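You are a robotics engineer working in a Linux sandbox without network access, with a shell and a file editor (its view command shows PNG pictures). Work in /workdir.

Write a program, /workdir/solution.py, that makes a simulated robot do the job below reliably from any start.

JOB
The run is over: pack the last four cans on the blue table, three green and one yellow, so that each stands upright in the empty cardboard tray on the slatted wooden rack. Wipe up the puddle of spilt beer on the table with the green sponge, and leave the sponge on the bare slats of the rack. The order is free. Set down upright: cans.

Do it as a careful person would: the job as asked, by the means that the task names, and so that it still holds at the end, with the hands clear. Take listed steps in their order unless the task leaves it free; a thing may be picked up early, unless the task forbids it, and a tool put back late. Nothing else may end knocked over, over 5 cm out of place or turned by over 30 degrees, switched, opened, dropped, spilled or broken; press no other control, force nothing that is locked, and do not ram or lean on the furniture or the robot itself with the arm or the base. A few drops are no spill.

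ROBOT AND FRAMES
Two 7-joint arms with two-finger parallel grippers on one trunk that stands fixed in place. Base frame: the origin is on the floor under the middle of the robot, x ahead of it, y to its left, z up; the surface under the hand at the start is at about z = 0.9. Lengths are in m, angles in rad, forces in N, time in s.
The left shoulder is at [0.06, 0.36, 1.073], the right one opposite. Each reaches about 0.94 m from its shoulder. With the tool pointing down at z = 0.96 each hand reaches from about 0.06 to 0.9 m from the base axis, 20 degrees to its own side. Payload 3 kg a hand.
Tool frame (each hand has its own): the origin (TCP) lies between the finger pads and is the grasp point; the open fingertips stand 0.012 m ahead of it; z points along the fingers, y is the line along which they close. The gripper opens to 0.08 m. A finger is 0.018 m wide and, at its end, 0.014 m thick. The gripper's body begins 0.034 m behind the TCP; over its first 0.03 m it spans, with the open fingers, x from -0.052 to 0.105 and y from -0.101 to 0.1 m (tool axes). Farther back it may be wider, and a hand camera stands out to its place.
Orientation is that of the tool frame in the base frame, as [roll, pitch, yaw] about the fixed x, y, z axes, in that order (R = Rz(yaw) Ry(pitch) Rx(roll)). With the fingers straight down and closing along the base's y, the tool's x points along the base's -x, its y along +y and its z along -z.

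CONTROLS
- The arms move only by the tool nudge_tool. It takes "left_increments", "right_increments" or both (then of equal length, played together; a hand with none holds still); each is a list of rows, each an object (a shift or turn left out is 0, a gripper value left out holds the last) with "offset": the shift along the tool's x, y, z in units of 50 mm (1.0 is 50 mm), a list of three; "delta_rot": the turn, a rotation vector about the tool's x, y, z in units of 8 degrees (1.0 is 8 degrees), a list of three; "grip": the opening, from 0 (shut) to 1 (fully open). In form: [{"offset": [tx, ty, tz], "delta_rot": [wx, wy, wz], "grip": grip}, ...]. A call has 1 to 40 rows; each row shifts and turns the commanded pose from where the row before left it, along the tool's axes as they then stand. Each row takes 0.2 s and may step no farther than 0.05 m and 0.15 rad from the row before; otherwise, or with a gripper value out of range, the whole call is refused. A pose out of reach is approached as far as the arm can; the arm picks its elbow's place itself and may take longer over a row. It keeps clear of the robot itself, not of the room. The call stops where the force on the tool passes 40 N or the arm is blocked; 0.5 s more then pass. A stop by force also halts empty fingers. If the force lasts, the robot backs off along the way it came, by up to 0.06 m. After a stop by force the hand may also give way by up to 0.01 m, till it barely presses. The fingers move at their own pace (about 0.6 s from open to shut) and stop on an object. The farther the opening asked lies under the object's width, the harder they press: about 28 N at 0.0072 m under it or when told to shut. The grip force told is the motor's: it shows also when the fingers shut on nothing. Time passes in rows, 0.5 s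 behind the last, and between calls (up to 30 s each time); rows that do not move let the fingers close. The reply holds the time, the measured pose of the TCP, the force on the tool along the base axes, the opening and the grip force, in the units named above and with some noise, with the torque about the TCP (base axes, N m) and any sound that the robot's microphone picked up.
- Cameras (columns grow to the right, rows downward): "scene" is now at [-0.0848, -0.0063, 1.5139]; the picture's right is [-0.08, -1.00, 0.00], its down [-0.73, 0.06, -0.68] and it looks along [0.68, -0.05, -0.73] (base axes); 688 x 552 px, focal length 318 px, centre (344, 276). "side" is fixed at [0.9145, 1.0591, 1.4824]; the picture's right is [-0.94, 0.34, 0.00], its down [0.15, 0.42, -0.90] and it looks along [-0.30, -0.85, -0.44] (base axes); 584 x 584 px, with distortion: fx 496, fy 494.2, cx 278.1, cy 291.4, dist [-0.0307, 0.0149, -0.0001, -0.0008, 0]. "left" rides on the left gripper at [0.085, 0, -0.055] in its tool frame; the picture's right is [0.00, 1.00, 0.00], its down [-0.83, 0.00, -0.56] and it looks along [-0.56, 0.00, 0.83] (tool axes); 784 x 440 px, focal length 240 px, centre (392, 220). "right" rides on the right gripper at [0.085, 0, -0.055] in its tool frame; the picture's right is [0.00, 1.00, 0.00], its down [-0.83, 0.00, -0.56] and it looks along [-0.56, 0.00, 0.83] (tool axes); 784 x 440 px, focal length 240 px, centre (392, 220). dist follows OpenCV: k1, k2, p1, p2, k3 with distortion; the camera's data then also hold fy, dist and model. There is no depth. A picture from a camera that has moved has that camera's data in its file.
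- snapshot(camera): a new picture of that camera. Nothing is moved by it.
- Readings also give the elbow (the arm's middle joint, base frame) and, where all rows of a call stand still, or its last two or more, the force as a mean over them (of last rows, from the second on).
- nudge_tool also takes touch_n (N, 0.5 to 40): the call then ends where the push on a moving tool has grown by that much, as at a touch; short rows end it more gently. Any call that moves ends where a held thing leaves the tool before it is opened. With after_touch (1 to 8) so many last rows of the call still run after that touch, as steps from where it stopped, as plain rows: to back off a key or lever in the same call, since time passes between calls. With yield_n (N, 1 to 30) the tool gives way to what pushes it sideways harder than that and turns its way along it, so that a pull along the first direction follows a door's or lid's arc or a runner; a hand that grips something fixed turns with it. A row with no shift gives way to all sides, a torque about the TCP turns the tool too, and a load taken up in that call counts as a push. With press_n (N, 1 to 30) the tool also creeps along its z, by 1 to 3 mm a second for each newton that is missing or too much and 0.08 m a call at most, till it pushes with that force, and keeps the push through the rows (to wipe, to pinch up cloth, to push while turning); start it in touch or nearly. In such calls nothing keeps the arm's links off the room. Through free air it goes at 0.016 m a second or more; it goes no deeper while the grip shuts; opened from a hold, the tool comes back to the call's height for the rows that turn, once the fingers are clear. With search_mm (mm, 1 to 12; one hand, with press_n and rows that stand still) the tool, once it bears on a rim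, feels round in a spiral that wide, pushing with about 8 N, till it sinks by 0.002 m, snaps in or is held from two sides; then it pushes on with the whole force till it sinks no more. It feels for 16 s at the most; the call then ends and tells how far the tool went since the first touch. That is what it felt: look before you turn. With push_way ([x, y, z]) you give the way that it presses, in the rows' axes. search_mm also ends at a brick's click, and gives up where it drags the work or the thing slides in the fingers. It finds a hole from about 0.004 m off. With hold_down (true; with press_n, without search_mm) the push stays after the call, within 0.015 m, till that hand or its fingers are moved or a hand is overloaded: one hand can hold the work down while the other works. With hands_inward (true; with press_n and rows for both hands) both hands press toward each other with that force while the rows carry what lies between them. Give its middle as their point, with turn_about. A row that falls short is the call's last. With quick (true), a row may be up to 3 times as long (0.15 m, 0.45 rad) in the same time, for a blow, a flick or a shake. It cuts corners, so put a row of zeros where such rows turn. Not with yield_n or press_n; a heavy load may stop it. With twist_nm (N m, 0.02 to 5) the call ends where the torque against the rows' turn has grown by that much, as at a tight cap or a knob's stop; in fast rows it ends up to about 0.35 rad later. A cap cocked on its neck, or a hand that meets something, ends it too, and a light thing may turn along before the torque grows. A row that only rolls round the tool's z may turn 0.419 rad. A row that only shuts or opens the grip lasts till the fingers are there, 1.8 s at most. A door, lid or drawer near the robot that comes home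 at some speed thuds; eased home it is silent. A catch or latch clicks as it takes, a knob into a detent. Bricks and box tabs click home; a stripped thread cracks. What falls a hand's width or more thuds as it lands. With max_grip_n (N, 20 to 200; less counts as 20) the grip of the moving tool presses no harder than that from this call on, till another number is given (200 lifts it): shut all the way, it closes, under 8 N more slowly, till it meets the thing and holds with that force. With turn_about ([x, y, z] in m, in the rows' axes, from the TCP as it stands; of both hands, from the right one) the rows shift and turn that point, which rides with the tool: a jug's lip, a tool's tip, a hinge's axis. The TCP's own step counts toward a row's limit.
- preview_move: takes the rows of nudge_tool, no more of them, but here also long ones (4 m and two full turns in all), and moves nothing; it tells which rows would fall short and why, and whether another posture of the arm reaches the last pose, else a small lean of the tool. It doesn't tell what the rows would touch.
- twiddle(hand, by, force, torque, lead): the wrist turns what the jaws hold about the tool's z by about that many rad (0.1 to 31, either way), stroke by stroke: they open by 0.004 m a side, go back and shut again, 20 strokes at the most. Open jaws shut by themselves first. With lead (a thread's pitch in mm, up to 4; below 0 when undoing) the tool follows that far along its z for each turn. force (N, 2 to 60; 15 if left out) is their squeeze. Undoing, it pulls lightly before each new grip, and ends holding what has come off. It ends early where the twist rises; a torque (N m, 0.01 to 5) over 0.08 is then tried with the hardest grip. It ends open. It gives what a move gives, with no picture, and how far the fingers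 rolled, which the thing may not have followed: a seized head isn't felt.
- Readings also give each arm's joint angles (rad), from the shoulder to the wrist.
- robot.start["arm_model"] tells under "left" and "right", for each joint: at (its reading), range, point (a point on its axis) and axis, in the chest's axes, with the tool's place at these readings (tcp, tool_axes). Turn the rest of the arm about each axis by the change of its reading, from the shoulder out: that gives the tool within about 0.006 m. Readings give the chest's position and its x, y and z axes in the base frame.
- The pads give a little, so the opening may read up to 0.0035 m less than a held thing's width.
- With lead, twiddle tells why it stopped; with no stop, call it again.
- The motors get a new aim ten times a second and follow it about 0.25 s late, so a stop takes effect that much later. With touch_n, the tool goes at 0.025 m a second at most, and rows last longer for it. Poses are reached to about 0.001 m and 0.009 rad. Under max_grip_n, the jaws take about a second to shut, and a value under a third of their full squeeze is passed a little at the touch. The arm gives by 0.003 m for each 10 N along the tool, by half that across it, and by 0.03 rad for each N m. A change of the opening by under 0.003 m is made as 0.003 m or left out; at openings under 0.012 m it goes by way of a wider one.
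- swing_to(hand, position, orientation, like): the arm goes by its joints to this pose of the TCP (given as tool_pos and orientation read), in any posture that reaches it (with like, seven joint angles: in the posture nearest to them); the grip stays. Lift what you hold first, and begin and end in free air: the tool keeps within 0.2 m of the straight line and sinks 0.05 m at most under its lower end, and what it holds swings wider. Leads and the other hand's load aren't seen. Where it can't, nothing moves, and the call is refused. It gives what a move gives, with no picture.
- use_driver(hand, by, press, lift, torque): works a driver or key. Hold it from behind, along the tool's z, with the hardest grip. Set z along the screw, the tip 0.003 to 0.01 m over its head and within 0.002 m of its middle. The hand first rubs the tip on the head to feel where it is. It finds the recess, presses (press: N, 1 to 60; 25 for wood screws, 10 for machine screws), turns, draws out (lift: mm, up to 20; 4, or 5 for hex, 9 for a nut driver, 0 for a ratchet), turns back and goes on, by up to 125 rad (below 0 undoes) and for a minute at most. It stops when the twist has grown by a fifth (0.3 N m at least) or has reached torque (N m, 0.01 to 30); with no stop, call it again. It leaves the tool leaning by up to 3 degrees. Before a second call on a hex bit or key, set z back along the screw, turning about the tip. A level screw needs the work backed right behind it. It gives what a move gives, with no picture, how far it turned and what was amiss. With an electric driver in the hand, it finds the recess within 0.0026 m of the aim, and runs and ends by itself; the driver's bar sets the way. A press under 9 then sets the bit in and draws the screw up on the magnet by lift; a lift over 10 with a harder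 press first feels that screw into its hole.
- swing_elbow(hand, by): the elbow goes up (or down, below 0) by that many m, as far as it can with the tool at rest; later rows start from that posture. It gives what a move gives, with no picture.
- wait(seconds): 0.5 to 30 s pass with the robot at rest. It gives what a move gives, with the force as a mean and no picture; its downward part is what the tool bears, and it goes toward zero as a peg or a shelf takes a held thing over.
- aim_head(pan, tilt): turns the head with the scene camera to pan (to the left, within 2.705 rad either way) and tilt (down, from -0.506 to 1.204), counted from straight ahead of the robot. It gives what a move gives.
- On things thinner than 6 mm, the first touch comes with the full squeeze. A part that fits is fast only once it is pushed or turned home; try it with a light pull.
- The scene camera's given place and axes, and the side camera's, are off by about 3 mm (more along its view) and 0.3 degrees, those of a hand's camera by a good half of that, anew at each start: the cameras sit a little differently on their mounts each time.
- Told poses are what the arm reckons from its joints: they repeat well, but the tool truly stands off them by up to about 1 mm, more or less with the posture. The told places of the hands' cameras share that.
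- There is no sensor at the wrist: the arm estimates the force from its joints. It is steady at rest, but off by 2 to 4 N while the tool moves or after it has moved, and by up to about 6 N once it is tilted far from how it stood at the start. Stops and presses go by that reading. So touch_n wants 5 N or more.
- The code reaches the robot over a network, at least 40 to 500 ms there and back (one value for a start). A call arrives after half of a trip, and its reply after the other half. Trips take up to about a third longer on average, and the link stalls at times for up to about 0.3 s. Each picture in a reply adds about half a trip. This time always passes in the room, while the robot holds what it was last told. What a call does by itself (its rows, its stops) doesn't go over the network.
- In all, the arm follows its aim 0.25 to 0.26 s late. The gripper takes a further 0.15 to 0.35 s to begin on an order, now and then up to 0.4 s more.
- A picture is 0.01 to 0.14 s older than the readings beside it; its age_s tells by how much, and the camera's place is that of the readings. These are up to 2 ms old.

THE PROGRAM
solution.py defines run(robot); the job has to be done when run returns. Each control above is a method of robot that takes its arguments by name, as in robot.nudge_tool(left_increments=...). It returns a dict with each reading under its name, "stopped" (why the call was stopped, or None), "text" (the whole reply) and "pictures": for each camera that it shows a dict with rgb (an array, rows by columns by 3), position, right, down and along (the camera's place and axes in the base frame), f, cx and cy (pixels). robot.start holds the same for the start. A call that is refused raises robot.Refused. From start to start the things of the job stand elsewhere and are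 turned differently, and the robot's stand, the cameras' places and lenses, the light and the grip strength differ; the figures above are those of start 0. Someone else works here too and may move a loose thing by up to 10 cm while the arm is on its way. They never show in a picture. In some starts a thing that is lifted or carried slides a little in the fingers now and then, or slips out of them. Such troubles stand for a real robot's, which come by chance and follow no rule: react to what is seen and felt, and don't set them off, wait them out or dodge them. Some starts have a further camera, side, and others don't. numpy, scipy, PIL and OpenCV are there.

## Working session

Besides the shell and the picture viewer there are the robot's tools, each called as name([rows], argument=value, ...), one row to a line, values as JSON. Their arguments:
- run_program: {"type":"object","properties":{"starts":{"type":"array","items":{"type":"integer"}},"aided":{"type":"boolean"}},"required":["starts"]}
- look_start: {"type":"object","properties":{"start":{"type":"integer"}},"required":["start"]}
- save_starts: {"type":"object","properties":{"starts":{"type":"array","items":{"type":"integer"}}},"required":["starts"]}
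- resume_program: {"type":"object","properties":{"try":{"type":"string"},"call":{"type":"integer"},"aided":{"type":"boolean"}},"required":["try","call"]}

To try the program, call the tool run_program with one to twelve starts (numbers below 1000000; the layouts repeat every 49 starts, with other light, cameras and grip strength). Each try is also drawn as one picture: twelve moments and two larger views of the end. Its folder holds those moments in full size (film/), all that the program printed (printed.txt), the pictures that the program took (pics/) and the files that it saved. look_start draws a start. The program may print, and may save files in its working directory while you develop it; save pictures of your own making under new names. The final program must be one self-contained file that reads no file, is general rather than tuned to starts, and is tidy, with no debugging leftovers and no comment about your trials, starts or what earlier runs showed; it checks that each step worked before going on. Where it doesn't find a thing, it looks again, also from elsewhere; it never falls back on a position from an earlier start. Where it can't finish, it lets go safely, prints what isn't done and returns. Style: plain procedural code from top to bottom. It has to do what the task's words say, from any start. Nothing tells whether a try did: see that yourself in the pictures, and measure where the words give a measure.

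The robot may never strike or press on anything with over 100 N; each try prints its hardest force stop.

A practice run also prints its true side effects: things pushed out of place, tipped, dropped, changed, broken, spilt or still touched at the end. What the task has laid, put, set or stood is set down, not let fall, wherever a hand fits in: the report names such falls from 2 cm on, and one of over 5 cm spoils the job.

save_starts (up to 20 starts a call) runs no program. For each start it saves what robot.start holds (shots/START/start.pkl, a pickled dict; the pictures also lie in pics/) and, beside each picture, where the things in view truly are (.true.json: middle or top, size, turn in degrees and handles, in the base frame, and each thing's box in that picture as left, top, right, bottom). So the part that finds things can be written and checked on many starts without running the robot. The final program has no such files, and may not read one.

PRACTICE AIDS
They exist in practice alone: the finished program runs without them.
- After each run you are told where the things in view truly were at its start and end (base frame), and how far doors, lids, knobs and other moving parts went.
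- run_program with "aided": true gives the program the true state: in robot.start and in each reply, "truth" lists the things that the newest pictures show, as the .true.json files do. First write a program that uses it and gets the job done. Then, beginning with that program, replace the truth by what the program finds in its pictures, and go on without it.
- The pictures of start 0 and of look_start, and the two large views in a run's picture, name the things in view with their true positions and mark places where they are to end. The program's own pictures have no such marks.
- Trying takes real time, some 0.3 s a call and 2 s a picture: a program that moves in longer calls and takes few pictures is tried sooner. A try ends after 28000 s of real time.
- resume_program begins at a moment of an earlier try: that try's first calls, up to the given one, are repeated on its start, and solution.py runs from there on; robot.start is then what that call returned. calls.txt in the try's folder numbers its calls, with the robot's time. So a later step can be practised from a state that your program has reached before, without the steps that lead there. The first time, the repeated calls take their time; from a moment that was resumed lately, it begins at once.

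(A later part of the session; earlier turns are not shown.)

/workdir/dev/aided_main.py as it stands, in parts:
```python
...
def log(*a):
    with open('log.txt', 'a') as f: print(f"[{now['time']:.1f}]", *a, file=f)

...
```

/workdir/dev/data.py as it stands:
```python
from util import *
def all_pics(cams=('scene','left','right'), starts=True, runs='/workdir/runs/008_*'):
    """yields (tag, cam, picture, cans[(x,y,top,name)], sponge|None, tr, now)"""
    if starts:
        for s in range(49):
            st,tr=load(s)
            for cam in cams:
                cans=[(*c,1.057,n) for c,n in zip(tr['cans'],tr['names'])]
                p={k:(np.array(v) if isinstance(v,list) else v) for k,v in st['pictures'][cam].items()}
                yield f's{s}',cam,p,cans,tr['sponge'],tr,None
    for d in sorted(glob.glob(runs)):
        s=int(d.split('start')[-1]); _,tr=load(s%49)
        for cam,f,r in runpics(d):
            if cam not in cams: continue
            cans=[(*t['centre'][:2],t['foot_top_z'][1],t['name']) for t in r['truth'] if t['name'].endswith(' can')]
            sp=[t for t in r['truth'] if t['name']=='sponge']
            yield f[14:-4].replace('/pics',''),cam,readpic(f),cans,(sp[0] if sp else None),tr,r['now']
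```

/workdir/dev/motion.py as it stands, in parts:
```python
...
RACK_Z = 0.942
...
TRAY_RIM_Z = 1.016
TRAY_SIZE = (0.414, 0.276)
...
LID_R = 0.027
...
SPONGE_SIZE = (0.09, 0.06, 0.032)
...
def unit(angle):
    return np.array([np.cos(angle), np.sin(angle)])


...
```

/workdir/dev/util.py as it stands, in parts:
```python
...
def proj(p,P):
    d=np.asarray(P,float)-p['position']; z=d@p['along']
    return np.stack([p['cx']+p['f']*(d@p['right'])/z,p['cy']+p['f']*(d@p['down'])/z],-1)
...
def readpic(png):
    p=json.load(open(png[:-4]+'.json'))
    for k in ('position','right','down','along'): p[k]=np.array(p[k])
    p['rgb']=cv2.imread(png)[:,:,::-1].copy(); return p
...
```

```bash
cd /workdir/dev; cat > vision.py <<'E'
from motion import *

casts = {}

# ---- seeing

def colour_cast(picture):
    """The camera's tint, from the grey parts of the robot at the foot of its picture."""
    rgb = np.asarray(picture["rgb"], np.float32)
    greys = np.log(rgb[-len(rgb) // 4::2, ::2].reshape(-1, 3) + 8)
    greys = greys[(greys.min(1) > np.log(50)) & (greys.max(1) < np.log(245))]
    greys -= greys.mean(1, keepdims=True)
    cast = np.median(greys, axis=0)
    for radius in (0.12, 0.08, 0.06):
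        cast = greys[np.linalg.norm(greys - cast, axis=1) < radius].mean(0)
    return cast


def make_view(picture, cast):
    """The camera's data with white-balanced log colours and a mask for each kind of surface."""
    rgb = np.asarray(picture["rgb"], np.float32)
    colour = np.log(cv2.GaussianBlur(rgb, (0, 0), 0.7) + 8) - cast
    light, a, b = colour.mean(2), colour[..., 1] - colour[..., 0], colour[..., 2] - colour[..., 1]
    mint = (a > 0.08) & (a < 0.28) & (b < -0.01) & (b > -0.2)
    yellow = (b < -0.35) & (a > 0.28 * b) & (a < 0.05)
    masks = {
        "metal": ((np.hypot(a, b) < 0.08) & (light > 4.2)) | (rgb.min(2) > 225),
        "paint": mint | yellow,
        "sponge": (a > 0.22) & (b < -0.13) & (light < 4.95),
        "table": (a > 0.07) & (b > 0.03),
        "brown": (a < -0.06) & (b < -0.1) & (a < 0.3 * b),
        "beer": (a > -0.1) & (a < 0.05) & (b > -0.11) & (b < 0.03) & (light > 3.9),
    }
    view = {key: np.asarray(picture[key], float) for key in ("position", "right", "down", "along", "f", "cx", "cy")}
    return {**view, "colour": colour, **{name: mask.astype(np.float32) for name, mask in masks.items()}}


def pixels_of(view, xy, z):
    d = np.concatenate([xy, np.broadcast_to(z, xy.shape[:-1])[..., None]], -1) - view["position"]
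    depth = np.maximum(d @ view["along"], 1e-3)
    return np.stack([view["cx"] + view["f"] * (d @ view["right"]) / depth - 0.5,
                     view["cy"] + view["f"] * (d @ view["down"]) / depth - 0.5], -1).astype(np.float32)


def sample(view, layer, xy, z):
    """The layer's values where the points xy (rows x columns x 2) at height z show."""
    return cv2.remap(view[layer], pixels_of(view, xy, z), None, cv2.INTER_LINEAR)


def grid(centre, reach, step, angle=0.0):
    ticks = np.arange(-round(reach / step), round(reach / step) + 1) * step
    return centre[:2] + ticks[:, None, None] * unit(angle) + ticks[None, :, None] * unit(angle + np.pi / 2)


def ring(radius, count=24):
    return radius * unit(np.arange(count) * 2 * np.pi / count).T


def lid_score(view, centres, top):
    """How well each centre fits a bare lid over a painted shoulder."""
    centres = centres[:, None]
    metal = sample(view, "metal", centres + np.vstack([ring(0.01, 6), ring(0.021, 16)]), top).mean(1)
    to_camera = view["position"][:2] - centres
    facing = np.arctan2(to_camera[..., 1], to_camera[..., 0]) + np.linspace(-1.2, 1.2, 11)
    shoulder = centres + 0.032 * np.stack([np.cos(facing), np.sin(facing)], -1)
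    paint = np.mean([sample(view, "paint", shoulder, top - depth).mean(1) for depth in (0.011, 0.018)], axis=0)
    return metal * paint ** 2


RADII=[0.0245,0.0265,0.0285]; CAP=0.4
def rim_score(view, centres, top):
    """How sharply the colour changes across a lid's rim round each centre."""
    rings = [sample(view, "colour", centres[:, None] + ring(r, 48), top) for r in RADII]
    return np.minimum(np.linalg.norm(np.diff(rings, axis=0), axis=3) / CAP, 1).mean((0, 2))


def find_lids(view, top, centre, reach):
    """Centres of the can lids at that height, the clearest first."""
    points = grid(centre, reach, 0.003)
    metal = cv2.blur(sample(view, "metal", points, top), (11, 11))
    paint = cv2.blur(sample(view, "paint", points, top), (27, 27))
    points = points[(metal > 0.7) & (paint > 0.04)][:30000]
    if not len(points):
        return []
    scores = lid_score(view, points, top)
    lids = []
    while scores.max() > 0.3:
        best = points[scores.argmax()]; sc=scores.max()
        scores[np.linalg.norm(points - best, axis=1) < 0.05] = 0
        near = grid(best, 0.01, 0.0005).reshape(-1, 2)
        s = rim_score(view, near, top)
        lids.append(np.array([*near[s.argmax()], top, sc, s.max(), lid_score(view,near[s.argmax()][None],top)[0]]))
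    return lids
E
cat >> data.py <<'E'
import functools
@functools.lru_cache(None)
def cast_of(tag,cam):
    import vision
    f=f'/workdir/shots/{tag[1:]}/pics/000_{cam}.png' if tag[0]=='s' else f"/workdir/runs/{tag.split('/')[0]}/pics/000_{cam}.png"
    return vision.colour_cast(readpic(f))
def view_of(tag,cam,p):
    import vision
    return vision.make_view(p,cast_of(tag.split('/')[0],cam))
E
cat > ev_can.py <<'E'
from data import *
from vision import *
import vision
import time,sys
np.set_printoptions(suppress=True,linewidth=200)
E=[];FP=[];MISS=[]
t0=time.time();n=0
for tag,cam,p,cans,sp,tr,nw in all_pics(('scene',)):
    v=view_of(tag,cam,p); n+=1
    lids=find_lids(v,1.057,np.array([0.5,0.1]),0.7)
    C=[p['position'][:2]+(np.array(c[:2])-p['position'][:2])*(1.057-p['position'][2])/(c[2]-p['position'][2]) for c in cans]
    for c,cc in zip(C,cans):
        d=[np.linalg.norm(l[:2]-c) for l in lids]
        if d and min(d)<0.03: l=lids[np.argmin(d)]; E.append([*(l[:2]-c),cc[2],*l[3:]])
        else: MISS.append((tag,np.round(cc[:3],3)))
    for l in lids:
        if min([np.linalg.norm(l[:2]-c) for c in C])>=0.03: FP.append((tag,np.round(l,2)))
E=np.array(E); print((time.time()-t0)/n)
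for m in (E[:,2]<1.07,E[:,2]>1.07): print(m.sum()); print(np.round(np.percentile(E[m],[0,5,50,95,100],axis=0),3))
print('miss',len(MISS),MISS[:30]); print('fp',len(FP)); [print(f) for f in sorted(FP,key=lambda f:-f[1][3])[:8]]
H=[]
for tag,cam,p,cans,sp,tr,nw in all_pics(('left','right'),starts=False):
    t=np.array(nw[cam+'_tool_pos'])
    for c in cans:
        if np.linalg.norm(t[:2]-c[:2])<0.01 and t[2]-c[2]>0.02 and nw[cam+'_gripper_width']>0.075: H.append((tag,view_of(tag,cam,p),c,cans,t))
for R,cap in (([0.0245,0.0265,0.0285],0.4),([0.026,0.0285],0.4),([0.025,0.027,0.029],0.4),([0.025,0.027],0.4),([0.024,0.026,0.028],0.4),([0.0245,0.0265,0.0285],0.8)):
    vision.RADII=R; vision.CAP=cap; E=[]
    for tag,v,c,cans,t in H:
            lids=find_lids(v,c[2],t,0.14)
            d=[np.linalg.norm(l[:2]-c[:2]) for l in lids]
            if d and min(d)<0.03:
                l=lids[np.argmin(d)]; E.append([min(d),*l[3:]])
            else: print('miss',tag)
            for l in lids:
                if min(np.linalg.norm(l[:2]-k[:2]) for k in cans)>0.03: print('fp',tag,np.round(l,2))
    print(R,cap,np.round(np.percentile(E,[0,50,90,100],axis=0).T,4).tolist())
E
python ev_can.py
```

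```text
0.10392104799502364
282
[[-0.011 -0.013  1.057  0.462  0.204  0.167]
 [-0.005 -0.008  1.057  0.642  0.297  0.348]
 [ 0.002 -0.001  1.057  0.958  0.547  0.622]
 [ 0.008  0.006  1.057  1.     0.802  0.964]
 [ 0.016  0.01   1.057  1.     0.866  1.   ]]
144
[[-0.016 -0.015  1.102  0.603  0.107  0.303]
 [-0.01  -0.005  1.102  0.685  0.126  0.402]
 [ 0.007  0.005  1.102  0.898  0.27   0.641]
 [ 0.018  0.012  1.102  0.998  0.347  0.813]
 [ 0.021  0.018  1.102  1.     0.384  0.929]]
miss 2 [('008_start1/079_scene', array([0.733, 0.12 , 1.102])), ('008_start1/103_scene', array([0.733, 0.12 , 1.102]))]
fp 103
('008_start1/079_scene', array([0.85, 0.16, 1.06, 0.96, 0.4 , 0.25]))
('008_start1/103_scene', array([0.84, 0.16, 1.06, 0.96, 0.38, 0.29]))
('s28', array([0.17, 0.33, 1.06, 0.52, 0.21, 0.36]))
('s25', array([0.15, 0.35, 1.06, 0.51, 0.24, 0.37]))
('s33', array([0.17, 0.31, 1.06, 0.5 , 0.17, 0.43]))
('008_start33/101_scene', array([0.17, 0.31, 1.06, 0.5 , 0.17, 0.43]))
('s5', array([0.15, 0.38, 1.06, 0.49, 0.25, 0.4 ]))
('s14', array([0.16, 0.34, 1.06, 0.49, 0.15, 0.4 ]))
fp 008_start3/059_right [ 0.38 -0.29  1.06  0.31  0.38  0.11]
[0.0245, 0.0265, 0.0285] 0.4 [[0.0001, 0.0016, 0.0028, 0.0079], [0.5443, 0.9112, 0.9966, 1.0], [0.7316, 0.8812, 0.9827, 1.0], [0.0, 0.3492, 0.7233, 0.9956]]
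fp 008_start3/059_right [ 0.39 -0.29  1.06  0.31  0.43  0.25]
[0.026, 0.0285] 0.4 [[0.0001, 0.0023, 0.0082, 0.0113], [0.5443, 0.9112, 0.9966, 1.0], [0.7534, 0.9244, 0.9993, 1.0], [0.0, 0.3124, 0.7887, 1.0]]
fp 008_start3/059_right [ 0.38 -0.29  1.06  0.31  0.35  0.11]
[0.025, 0.027, 0.029] 0.4 [[0.0004, 0.0018, 0.0055, 0.009], [0.5443, 0.9112, 0.9966, 1.0], [0.6954, 0.8106, 0.966, 0.9937], [0.0, 0.303, 0.7223, 0.969]]
fp 008_start3/059_right [ 0.38 -0.29  1.06  0.31  0.43  0.32]
[0.025, 0.027] 0.4 [[0.0004, 0.0018, 0.0032, 0.0039], [0.5443, 0.9112, 0.9966, 1.0], [0.8528, 0.9865, 1.0, 1.0], [0.0, 0.3369, 0.8003, 0.9774]]
fp 008_start3/059_right [ 0.38 -0.29  1.06  0.31  0.41  0.12]
[0.024, 0.026, 0.028] 0.4 [[0.0001, 0.0018, 0.0029, 0.0036], [0.5443, 0.9112, 0.9966, 1.0], [0.8203, 0.9257, 0.9792, 0.9994], [0.0001, 0.3088, 0.8404, 1.0]]
fp 008_start3/059_right [ 0.38 -0.29  1.06  0.31  0.25  0.11]
[0.0245, 0.0265, 0.0285] 0.8 [[0.0003, 0.0017, 0.0027, 0.0047], [0.5443, 0.9112, 0.9966, 1.0], [0.485, 0.7462, 0.8526, 0.9525], [0.0001, 0.3377, 0.6427, 1.0]]
```

```bash
cd /workdir/dev; cat > masks.py <<'E'
import sys
from data import *
from vision import *
import util
COL=dict(table=(90,130,255),brown=(170,100,30),metal=(220,220,220),beer=None,paint=(255,0,255),sponge=(0,160,0))
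def paint(v):
    im=np.zeros(v['metal'].shape+(3,),np.uint8)
    im[v['beer']>0]=(90,90,90)
    for k,c in COL.items():
        if c and k in v: im[v[k]>0]=c
    return im
if __name__=='__main__':
    ims=[]
    for f in sys.argv[1:]:
        p=readpic(f); cam=f[:-4].split('_')[-1]; v=make_view(p,colour_cast(readpic(os.path.dirname(f)+f'/000_{cam}.png')))
        a,b=p['rgb'],paint(v)
        if cam=='scene': a,b=[cv2.resize(x[120:400,120:570],(784,488),interpolation=cv2.INTER_NEAREST)[:440] for x in (a,b)]
        ims+=[a,b]
    util.grid(ims,2,'a.png')
E
python masks.py ../runs/008_start1/pics/079_scene.png ../runs/008_start33/pics/101_scene.png
```

```text
(no output)
```

View /workdir/dev/a.png

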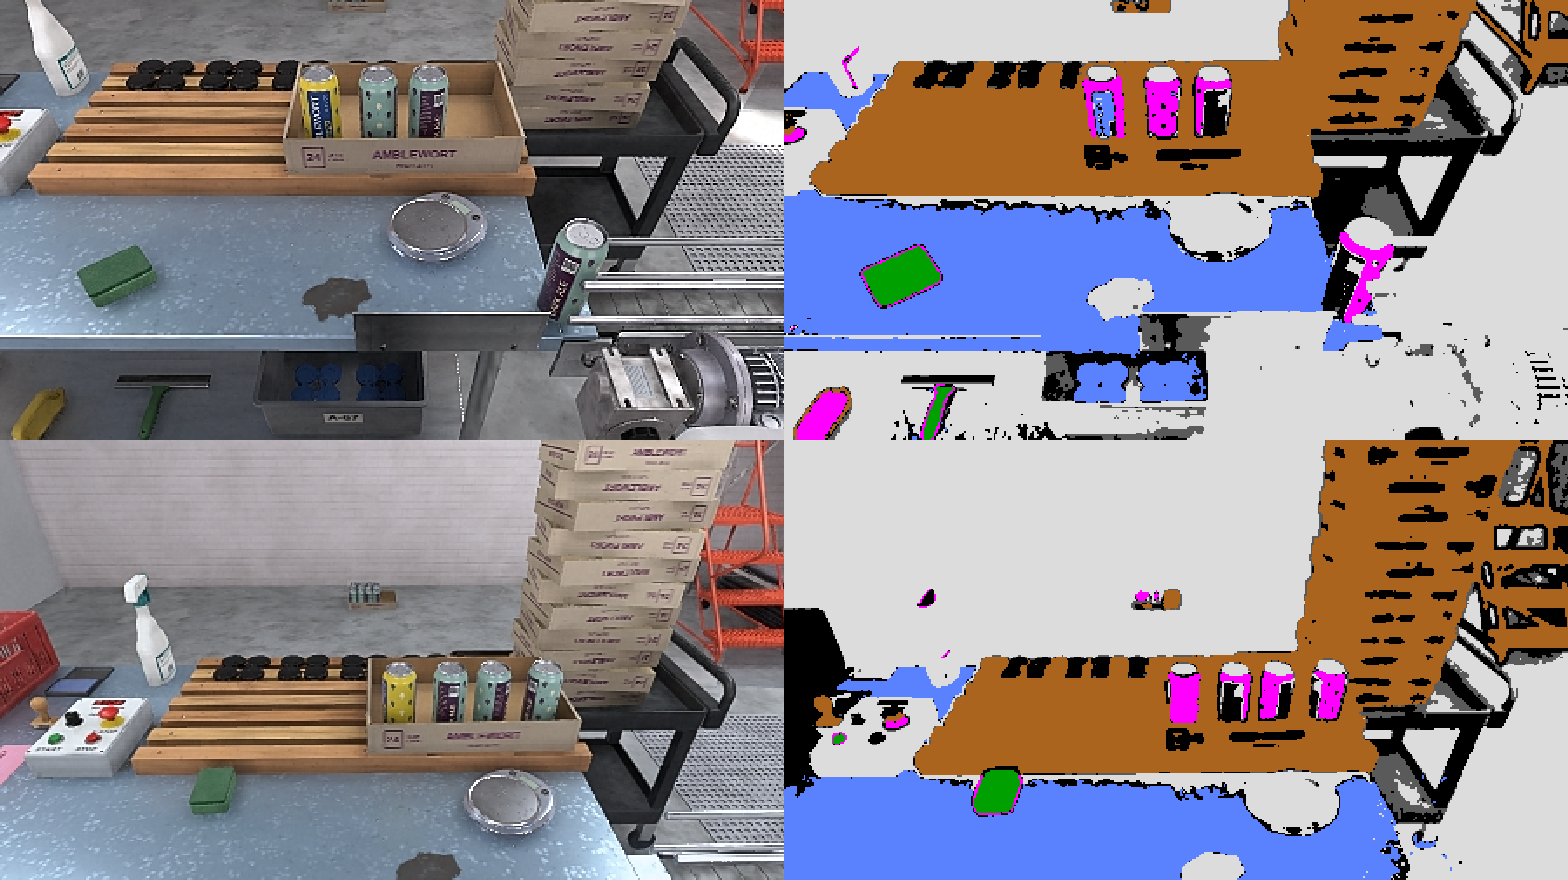

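```bash
cd /workdir/dev; cat > pud2.py <<'E'
from data import *
from vision import *
import util
ims=[]
for tag,cam,p,cans,sp,tr,nw in all_pics(('left','right'),runs='none'):
    c=tr['o']+tr['R']@np.array([0.425,-0.015]); uv=proj(p,[*c,0.9])
    if uv[1]>300 or not 60<uv[0]<720: continue
    v=view_of(tag,cam,p); v['rgb']=p['rgb']; G=grid(c,0.11,0.002,tr['ang'])[::-1,::-1]
    im=sample(v,'rgb',G,0.9).copy(); L=sample(v,'colour',G,0.9)
    w=np.clip(128+700*(L[...,2]-L[...,0]-0.1),0,255).astype(np.uint8)
    cv2.putText(im,tag+cam[0],(2,10),0,0.35,(255,0,0),1); ims.append(np.vstack([im,np.dstack([w]*3)]))
print(len(ims)); util.grid(ims[:39],13,'a.png')
E
python pud2.py
```

```text
95
```

View /workdir/dev/a.png

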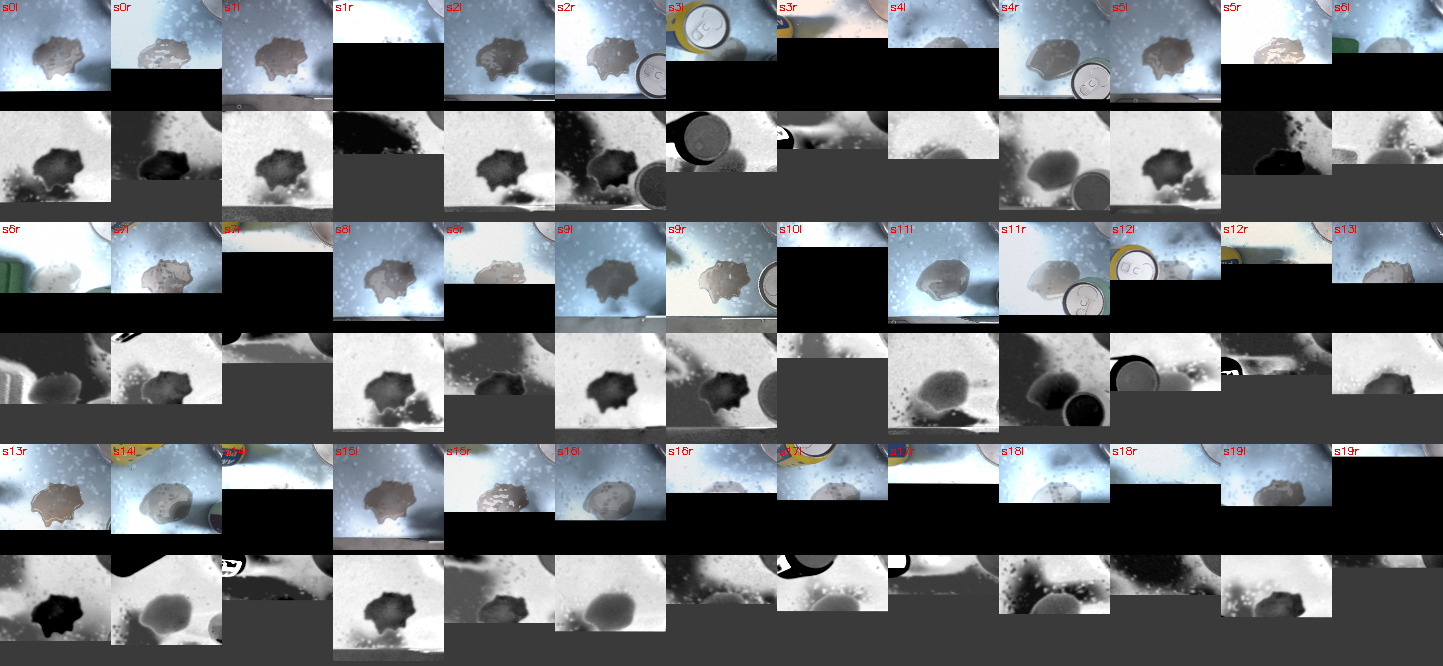

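```bash
cd /workdir/dev; python - <<'E'
s=open('vision.py').read()
s=s[:s.index('RADII=')]
s+='''def find_lids(view, top, centre, reach):
    """The cans (x, y, top) whose lids show at that height, the clearest first."""
    points = grid(centre, reach, 0.003)
    metal = cv2.blur(sample(view, "metal", points, top), (11, 11))
    paint = cv2.blur(sample(view, "paint", points, top), (27, 27))
    points = points[(metal > 0.7) & (paint > 0.04)][:30000]
    scores = lid_score(view, points, top) if len(points) else np.zeros(1)
    cans = []
    while scores.max() > 0.4:
        near = np.linalg.norm(points - points[scores.argmax()], axis=1) < 0.05
        cans.append(np.append(points[near & (scores > 0.9 * scores.max())].mean(0), top))
        scores[near] = 0
    return cans


def centre_on_rim(view, can):
    """The can's place from its rim in a close picture, or None if no rim shows there."""
    centres = grid(can, 0.012, 0.0005).reshape(-1, 1, 2)
    rings = [sample(view, "colour", centres + ring(LID_R + d, 48), can[2]) for d in (-0.003, -0.001, 0.001)]
    scores = np.minimum(np.linalg.norm(np.diff(rings, axis=0), axis=3) / 0.6, 1).mean((0, 2))
    return np.append(centres[scores.argmax(), 0], can[2]) if scores.max() > 0.45 else None


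def share_around(view, layers, xy, z, radius):
    """The share of a circle round xy that shows one of these surfaces."""
    return sum(sample(view, layer, xy[None, None, :2] + ring(radius), z).mean() for layer in layers)


def tray_scores(view, centre, reach, step, angle):
    """How well a tray turned by that angle fits at the points round centre."""
    points = grid(centre, reach + TRAY_SIZE[0] / 2 + 0.01, step, angle)
    length, depth = (round(side / 2 / step) for side in TRAY_SIZE)

    def edges(z, axis, span):
        colour = sample(view, "colour", points, z)
        n = max(1, round(0.004 / step))
        change = np.roll(colour, n, axis) - np.roll(colour, -n, axis)
        change -= 0.7 * change.mean(2, keepdims=True)
        return cv2.blur(np.minimum(np.linalg.norm(change, axis=2) / 0.15, 1), span)

    rims, ends = edges(TRAY_RIM_Z, 0, (2 * length, 1)), edges(TRAY_RIM_Z, 1, (1, 2 * depth))
    foot = edges(RACK_Z, 0, (2 * length, 1))
    sides = [np.roll(rims, depth, 0), np.roll(rims, -depth, 0), np.roll(ends, length, 1), np.roll(ends, -length, 1),
             np.roll(foot, depth, 0)]
    brown = cv2.blur(sample(view, "brown", points, TRAY_RIM_Z), (2 * length, 2 * depth))
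    busy = cv2.blur(rims, (1, 2 * depth - round(0.03 / step)))
    inner = (slice(length + 1, -length - 1),) * 2
    scores = (np.mean(sides, axis=0) - busy) * np.minimum(brown / 0.7, 1) ** 2
    return points[inner].reshape(-1, 2), scores[inner].ravel()


def best_tray(view, centre, reach, step, angles):
    fits = []
    for angle in angles:
        points, scores = tray_scores(view, centre, reach, step, angle)
        fits.append((scores.max(), *points[scores.argmax()], angle))
    return max(fits)[0], np.array(max(fits)[1:])


def find_tray(view, centre, reach):
    """The tray (x, y, direction away from the robot), or None."""
    score, tray = best_tray(view, centre, reach, 0.006, np.radians(np.arange(-72, 73, 3)))
    score, tray = best_tray(view, tray, 0.015, 0.002, tray[2] + np.radians(np.arange(-3, 3.1, 0.5)))
    return np.append(tray, score)


def find_sponge(view, base, centre, reach):
    """The sponge (x, y, direction of its long side) lying at that height, or None."""
    step = 0.002
    points = grid(centre, reach, step)
    footprint = sample(view, "sponge", points, base) * sample(view, "sponge", points, base + SPONGE_SIZE[2]) > 0.5
    footprint = cv2.morphologyEx(footprint.astype(np.uint8), cv2.MORPH_CLOSE, np.ones((5, 5)))
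    out=[]
    for outline in cv2.findContours(footprint, cv2.RETR_EXTERNAL, cv2.CHAIN_APPROX_SIMPLE)[0]:
        corners = points[0, 0] + step * cv2.boxPoints(cv2.minAreaRect(outline))[:, ::-1]
        short, long = sorted(np.diff(corners[:3], axis=0), key=np.linalg.norm)
        if np.linalg.norm(short)>0.03:
            out.append(np.array([*corners.mean(0), np.arctan2(long[1], long[0]), np.linalg.norm(long), np.linalg.norm(short), cv2.contourArea(outline)*step*step/0.0054, share_around(view, ("table","brown"), corners.mean(0), base, 0.09)]))
    return out
'''
open('vision.py','w').write(s)
E
cat > ev_tray.py <<'E'
from data import *
from vision import *
import time,sys
np.set_printoptions(suppress=True,linewidth=200)
E=[];t0=time.time();n=0
for tag,cam,p,cans,sp,tr,nw in all_pics(('scene',)):
    v=view_of(tag,cam,p); n+=1
    t=find_tray(v,np.array([0.6,0.1]),0.55)
    e=np.array([*((t[:2]-tr['tray'])@tr['R']),np.degrees(t[2]-tr['tray_ang']),t[3]]); E.append(e)
    if np.linalg.norm(e[:2])>0.022 or abs(e[2])>2: print(tag,np.round(e,3))
print((time.time()-t0)/n); print(np.round(np.percentile(E,[0,5,50,95,100],axis=0),3))
E
python ev_tray.py
```

```text
008_start1/079_scene [ 0.018 -0.209  2.5    0.461]
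008_start1/103_scene [ 0.231 -0.408 -7.     0.283]
008_start1/121_scene [ 0.231 -0.41  -7.     0.275]
008_start1/129_scene [ 0.231 -0.408 -7.     0.276]
008_start15/116_scene [-0.008  0.105  0.     0.355]
008_start15/133_scene [-0.008  0.089  0.     0.332]
008_start15/141_scene [-0.008  0.079  0.     0.343]
008_start19/100_scene [ 0.159 -0.419 -1.     0.293]
008_start19/118_scene [ 0.159 -0.419 -1.     0.281]
008_start19/126_scene [ 0.157 -0.419 -1.     0.282]
008_start24/077_scene [ 0.01  -0.293  0.     0.462]
008_start24/101_scene [ 0.06  -0.411 -1.     0.398]
008_start24/119_scene [ 0.06  -0.411 -1.     0.395]
008_start24/127_scene [ 0.06  -0.411 -1.5    0.397]
008_start27/079_scene [ 0.005 -0.277 -1.     0.408]
008_start27/102_scene [ 0.138 -0.407 -0.5    0.29 ]
008_start27/120_scene [ 0.138 -0.399 -1.     0.287]
008_start27/128_scene [ 0.136 -0.399 -1.5    0.289]
008_start3/078_scene [ 0.154 -0.374 -4.     0.347]
008_start3/102_scene [ 0.154 -0.372 -4.     0.35 ]
008_start3/120_scene [ 0.154 -0.374 -4.     0.346]
008_start3/128_scene [ 0.154 -0.372 -4.     0.349]
008_start33/077_scene [ 0.004  0.031 -1.     0.367]
008_start33/101_scene [-0.05   0.403 -1.5    0.258]
008_start33/119_scene [  0.161  -0.355 -10.      0.287]
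008_start33/127_scene [-0.052  0.403 -1.     0.276]
008_start9/103_scene [ 0.145 -0.345 -7.5    0.269]
008_start9/121_scene [0.    0.079 0.    0.31 ]
008_start9/129_scene [0.    0.079 0.    0.308]
1.0120223927720684
[[ -0.052  -0.419 -10.      0.258]
 [ -0.008  -0.411  -4.      0.282]
 [  0.002   0.001   0.      0.685]
 [  0.158   0.079   0.5     0.799]
 [  0.231   0.403   2.5     0.824]]
```

```bash
cd /workdir/dev; python - <<'E'
s=open('vision.py').read()
a=s.index('def tray_scores'); b=s.index('def best_tray')
s=s[:a]+'''def tray_scores(view, centre, reach, step, angle):
    """How well a tray turned by that angle fits at the points round centre."""
    points = grid(centre, reach + TRAY_SIZE[0] / 2, step, angle)
    length, depth = (round(side / 2 / step) for side in TRAY_SIZE)
    gap = max(1, round(0.004 / step))
    cans = cv2.dilate(sample(view, "paint", points, TRAY_RIM_Z), np.ones((round(0.05 / step),) * 2))

    def edges(z, axis):
        colour = sample(view, "colour", points, z)
        change = np.roll(colour, gap, axis) - np.roll(colour, -gap, axis)
        change -= 0.7 * change.mean(2, keepdims=True)
        return np.minimum(np.linalg.norm(change, axis=2) / 0.15, 1)

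    across, along = edges(TRAY_RIM_Z, 0), edges(TRAY_RIM_Z, 1) * (1 - 0.7 * cans)
    rims, ends = cv2.blur(across, (2 * length, 1)), cv2.blur(along, (1, 2 * depth))
    foot = cv2.blur(edges(RACK_Z, 0), (2 * length, 1))
    sides = [np.roll(rims, depth, 0), np.roll(rims, -depth, 0), np.roll(foot, depth, 0),
             np.roll(ends, length, 1), np.roll(ends, -length, 1)]
    inside = (2 * length - 4 * gap, 2 * depth - 4 * gap)
    filled = cv2.blur(np.maximum(sample(view, "brown", points, TRAY_RIM_Z), cans), inside)
    busy = cv2.blur(across * (1 - cans), inside)
    scores = (np.mean(sides, axis=0) - busy) * filled ** 2
    return points[length:-length, length:-length].reshape(-1, 2), scores[length:-length, length:-length].ravel()


'''+s[b:]
open('vision.py','w').write(s)
E
python ev_tray.py
```

```text
s9 [-0.004  0.074  2.5    0.367]
008_start15/116_scene [-0.008 -0.025 -1.     0.492]
008_start15/133_scene [-0.008 -0.025 -0.5    0.49 ]
008_start15/141_scene [-0.008 -0.025 -1.     0.484]
008_start24/101_scene [0.004 0.023 0.5   0.499]
008_start24/119_scene [0.004 0.023 0.5   0.5  ]
008_start24/127_scene [0.004 0.023 0.5   0.5  ]
008_start27/102_scene [-0.002  0.023 -0.5    0.561]
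008_start27/120_scene [-0.002  0.023 -0.5    0.554]
008_start27/128_scene [-0.002  0.023 -0.5    0.557]
1.1286785825390682
[[-0.01  -0.025 -1.     0.367]
 [-0.008 -0.014 -0.5    0.491]
 [ 0.002  0.002  0.     0.674]
 [ 0.008  0.023  0.5    0.785]
 [ 0.018  0.074  2.5    0.81 ]]
```

```bash
cd /workdir/dev; python - <<'E'
s=open('vision.py').read()
s=s.replace('''    cans = cv2.dilate(sample(view, "paint", points, TRAY_RIM_Z), np.ones((round(0.05 / step),) * 2))
''','''    cans = cv2.dilate(sample(view, "paint", points, TRAY_RIM_Z), np.ones((round(0.04 / step),) * 2))
    seen = cv2.erode(sample(view, "room", points, TRAY_RIM_Z), np.ones((2 * gap + 1,) * 2))
''').replace('''        return np.minimum(np.linalg.norm(change, axis=2) / 0.15, 1)

    across''','''        return np.minimum(np.linalg.norm(change, axis=2) / 0.15, 1) * seen

    across''').replace('''np.maximum(sample(view, "brown", points, TRAY_RIM_Z), cans), inside)''','''np.max([sample(view, "brown", points, TRAY_RIM_Z), cans, 1 - seen], axis=0), inside)''')
s=s.replace('''        "paint": mint''','''        "room": np.indices(light.shape)[0] < 0.75 * len(light),
        "paint": mint''')
open('vision.py','w').write(s)
E
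cat > ev_tray2.py <<'E'
from data import *
from vision import *
import time,sys
np.set_printoptions(suppress=True,linewidth=200)
E=[];t0=time.time();n=0
for tag,cam,p,cans,sp,tr,nw in all_pics(('left','right'),starts=False):
    t=np.array(nw[cam+'_tool_pos'])
    if np.linalg.norm(t[:2]-tr['tray'])>0.2 or t[2]<1.1: continue
    v=view_of(tag,cam,p); n+=1
    score, t = best_tray(v, tr['tray']+[0.02,-0.03], 0.12, 0.004, tr['tray_ang']+np.radians(np.arange(-21, 22, 3)+1))
    score, t = best_tray(v, t, 0.01, 0.002, t[2] + np.radians(np.arange(-3, 3.1, 0.5)))
    e=np.array([*((t[:2]-tr['tray'])@tr['R']),np.degrees(t[2]-tr['tray_ang']),score]); E.append(e)
    if np.linalg.norm(e[:2])>0.008 or abs(e[2])>2: print(tag,np.round(e,3),nw[cam+'_gripper_width'])
print(n,(time.time()-t0)/n); print(np.round(np.percentile(E,[0,5,50,95,100],axis=0),3))
E
python ev_tray2.py
```

```text
008_start1/019_left [-0.001  0.013  0.5    0.332] 0.0659
008_start1/025_left [ 0.003  0.013 -0.5    0.319] 0.0799
008_start1/044_right [-0.005  0.014 -1.5    0.303] 0.0658
008_start1/050_right [-0.003  0.014 -1.5    0.278] 0.0798
008_start1/069_right [ 0.042 -0.003 -4.5    0.361] 0.0654
008_start1/093_right [ 0.061 -0.     2.5    0.335] 0.0657
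008_start1/099_right [ 0.061 -0.004  3.     0.347] 0.0795
008_start15/019_right [-0.001 -0.011  1.     0.286] 0.0651
008_start15/065_right [ 0.005 -0.007 -0.5    0.387] 0.08
008_start15/089_left [-0.002  0.011  1.5    0.383] 0.0797
008_start19/018_right [-0.001  0.009  0.5    0.306] 0.0651
008_start19/048_right [ 0.003 -0.011  0.5    0.434] 0.0801
008_start19/090_left [ 0.065  0.006 -0.5    0.307] 0.066
008_start19/096_left [0.064 0.011 0.    0.321] 0.0799
008_start24/019_left [-0.007  0.011  1.     0.409] 0.0651
008_start24/025_left [-0.003  0.009  0.5    0.393] 0.08
008_start24/067_right [ 0.001  0.009 -1.     0.343] 0.0653
008_start24/073_right [ 0.001  0.037 -0.5    0.38 ] 0.08
008_start24/091_right [ 0.076 -0.007 -1.5    0.314] 0.0656
008_start24/097_right [ 0.084 -0.011 -1.     0.331] 0.0795
008_start27/019_left [-0.007  0.077 15.5    0.319] 0.0654
008_start27/025_left [0.011 0.017 8.5   0.34 ] 0.0799
008_start27/069_right [ 0.001  0.045 -0.5    0.359] 0.0654
008_start27/075_right [ 0.001  0.045 -1.     0.386] 0.0799
008_start27/093_right [ 0.061 -0.003  1.     0.333] 0.0655
008_start27/099_right [ 0.063 -0.002  2.     0.339] 0.0795
008_start3/019_right [-0.001  0.009  0.     0.284] 0.0651
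008_start3/025_right [-0.001  0.011  0.     0.299] 0.0799
008_start3/043_left [-0.045  0.082 23.     0.329] 0.0659
008_start3/050_left [-0.003  0.015  0.     0.285] 0.0799
008_start3/074_right [0.001 0.009 0.5   0.35 ] 0.0795
008_start3/092_right [-0.007  0.006 -1.5    0.325] 0.0659
008_start3/098_right [-0.002  0.011  1.     0.292] 0.0799
008_start33/043_right [ 0.001 -0.011  1.5    0.356] 0.0654
008_start33/067_right [ 0.004 -0.001 -6.5    0.331] 0.0654
008_start33/073_right [ 0.001 -0.007  3.5    0.318] 0.0801
008_start9/044_right [ 0.003 -0.011  0.     0.377] 0.0654
008_start9/050_right [ 0.001 -0.013 -0.5    0.39 ] 0.08
008_start9/069_right [-0.007 -0.003  2.5    0.429] 0.0657
008_start9/075_right [-0.003 -0.011  0.     0.416] 0.0797
64 0.4981822744011879
[[-0.045 -0.013 -6.5    0.2  ]
 [-0.007 -0.011 -1.5    0.256]
 [-0.     0.002  0.     0.337]
 [ 0.064  0.044  3.425  0.415]
 [ 0.084  0.082 23.     0.46 ]]
```

```bash
cd /workdir/dev; cat > crop2.py <<'E'
from data import *
from vision import *
import util
ims=[]
want=['008_start1/019_left','008_start1/069_right','008_start27/019_left','008_start3/043_left','008_start24/091_right','008_start1/103_scene']
for tag,cam,p,cans,sp,tr,nw in all_pics(starts=False):
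    if tag not in want: continue
    v=view_of(tag,cam,p); v['rgb']=p['rgb']; G=grid(tr['tray'],0.25,0.001,tr['tray_ang'])[::-1,::-1][70:-70]
    im=sample(v,'rgb',G,1.016).copy()
    for sx in (-1,1):
        for sy in (-1,1): cv2.drawMarker(im,(250+sx*207,180+sy*138),(255,0,0),0,14,1)
    cv2.putText(im,tag[9:],(2,10),0,0.4,(255,255,0),1); ims.append(im)
util.grid(ims,3,'a.png')
E
python crop2.py
```

```text
(no output)
```

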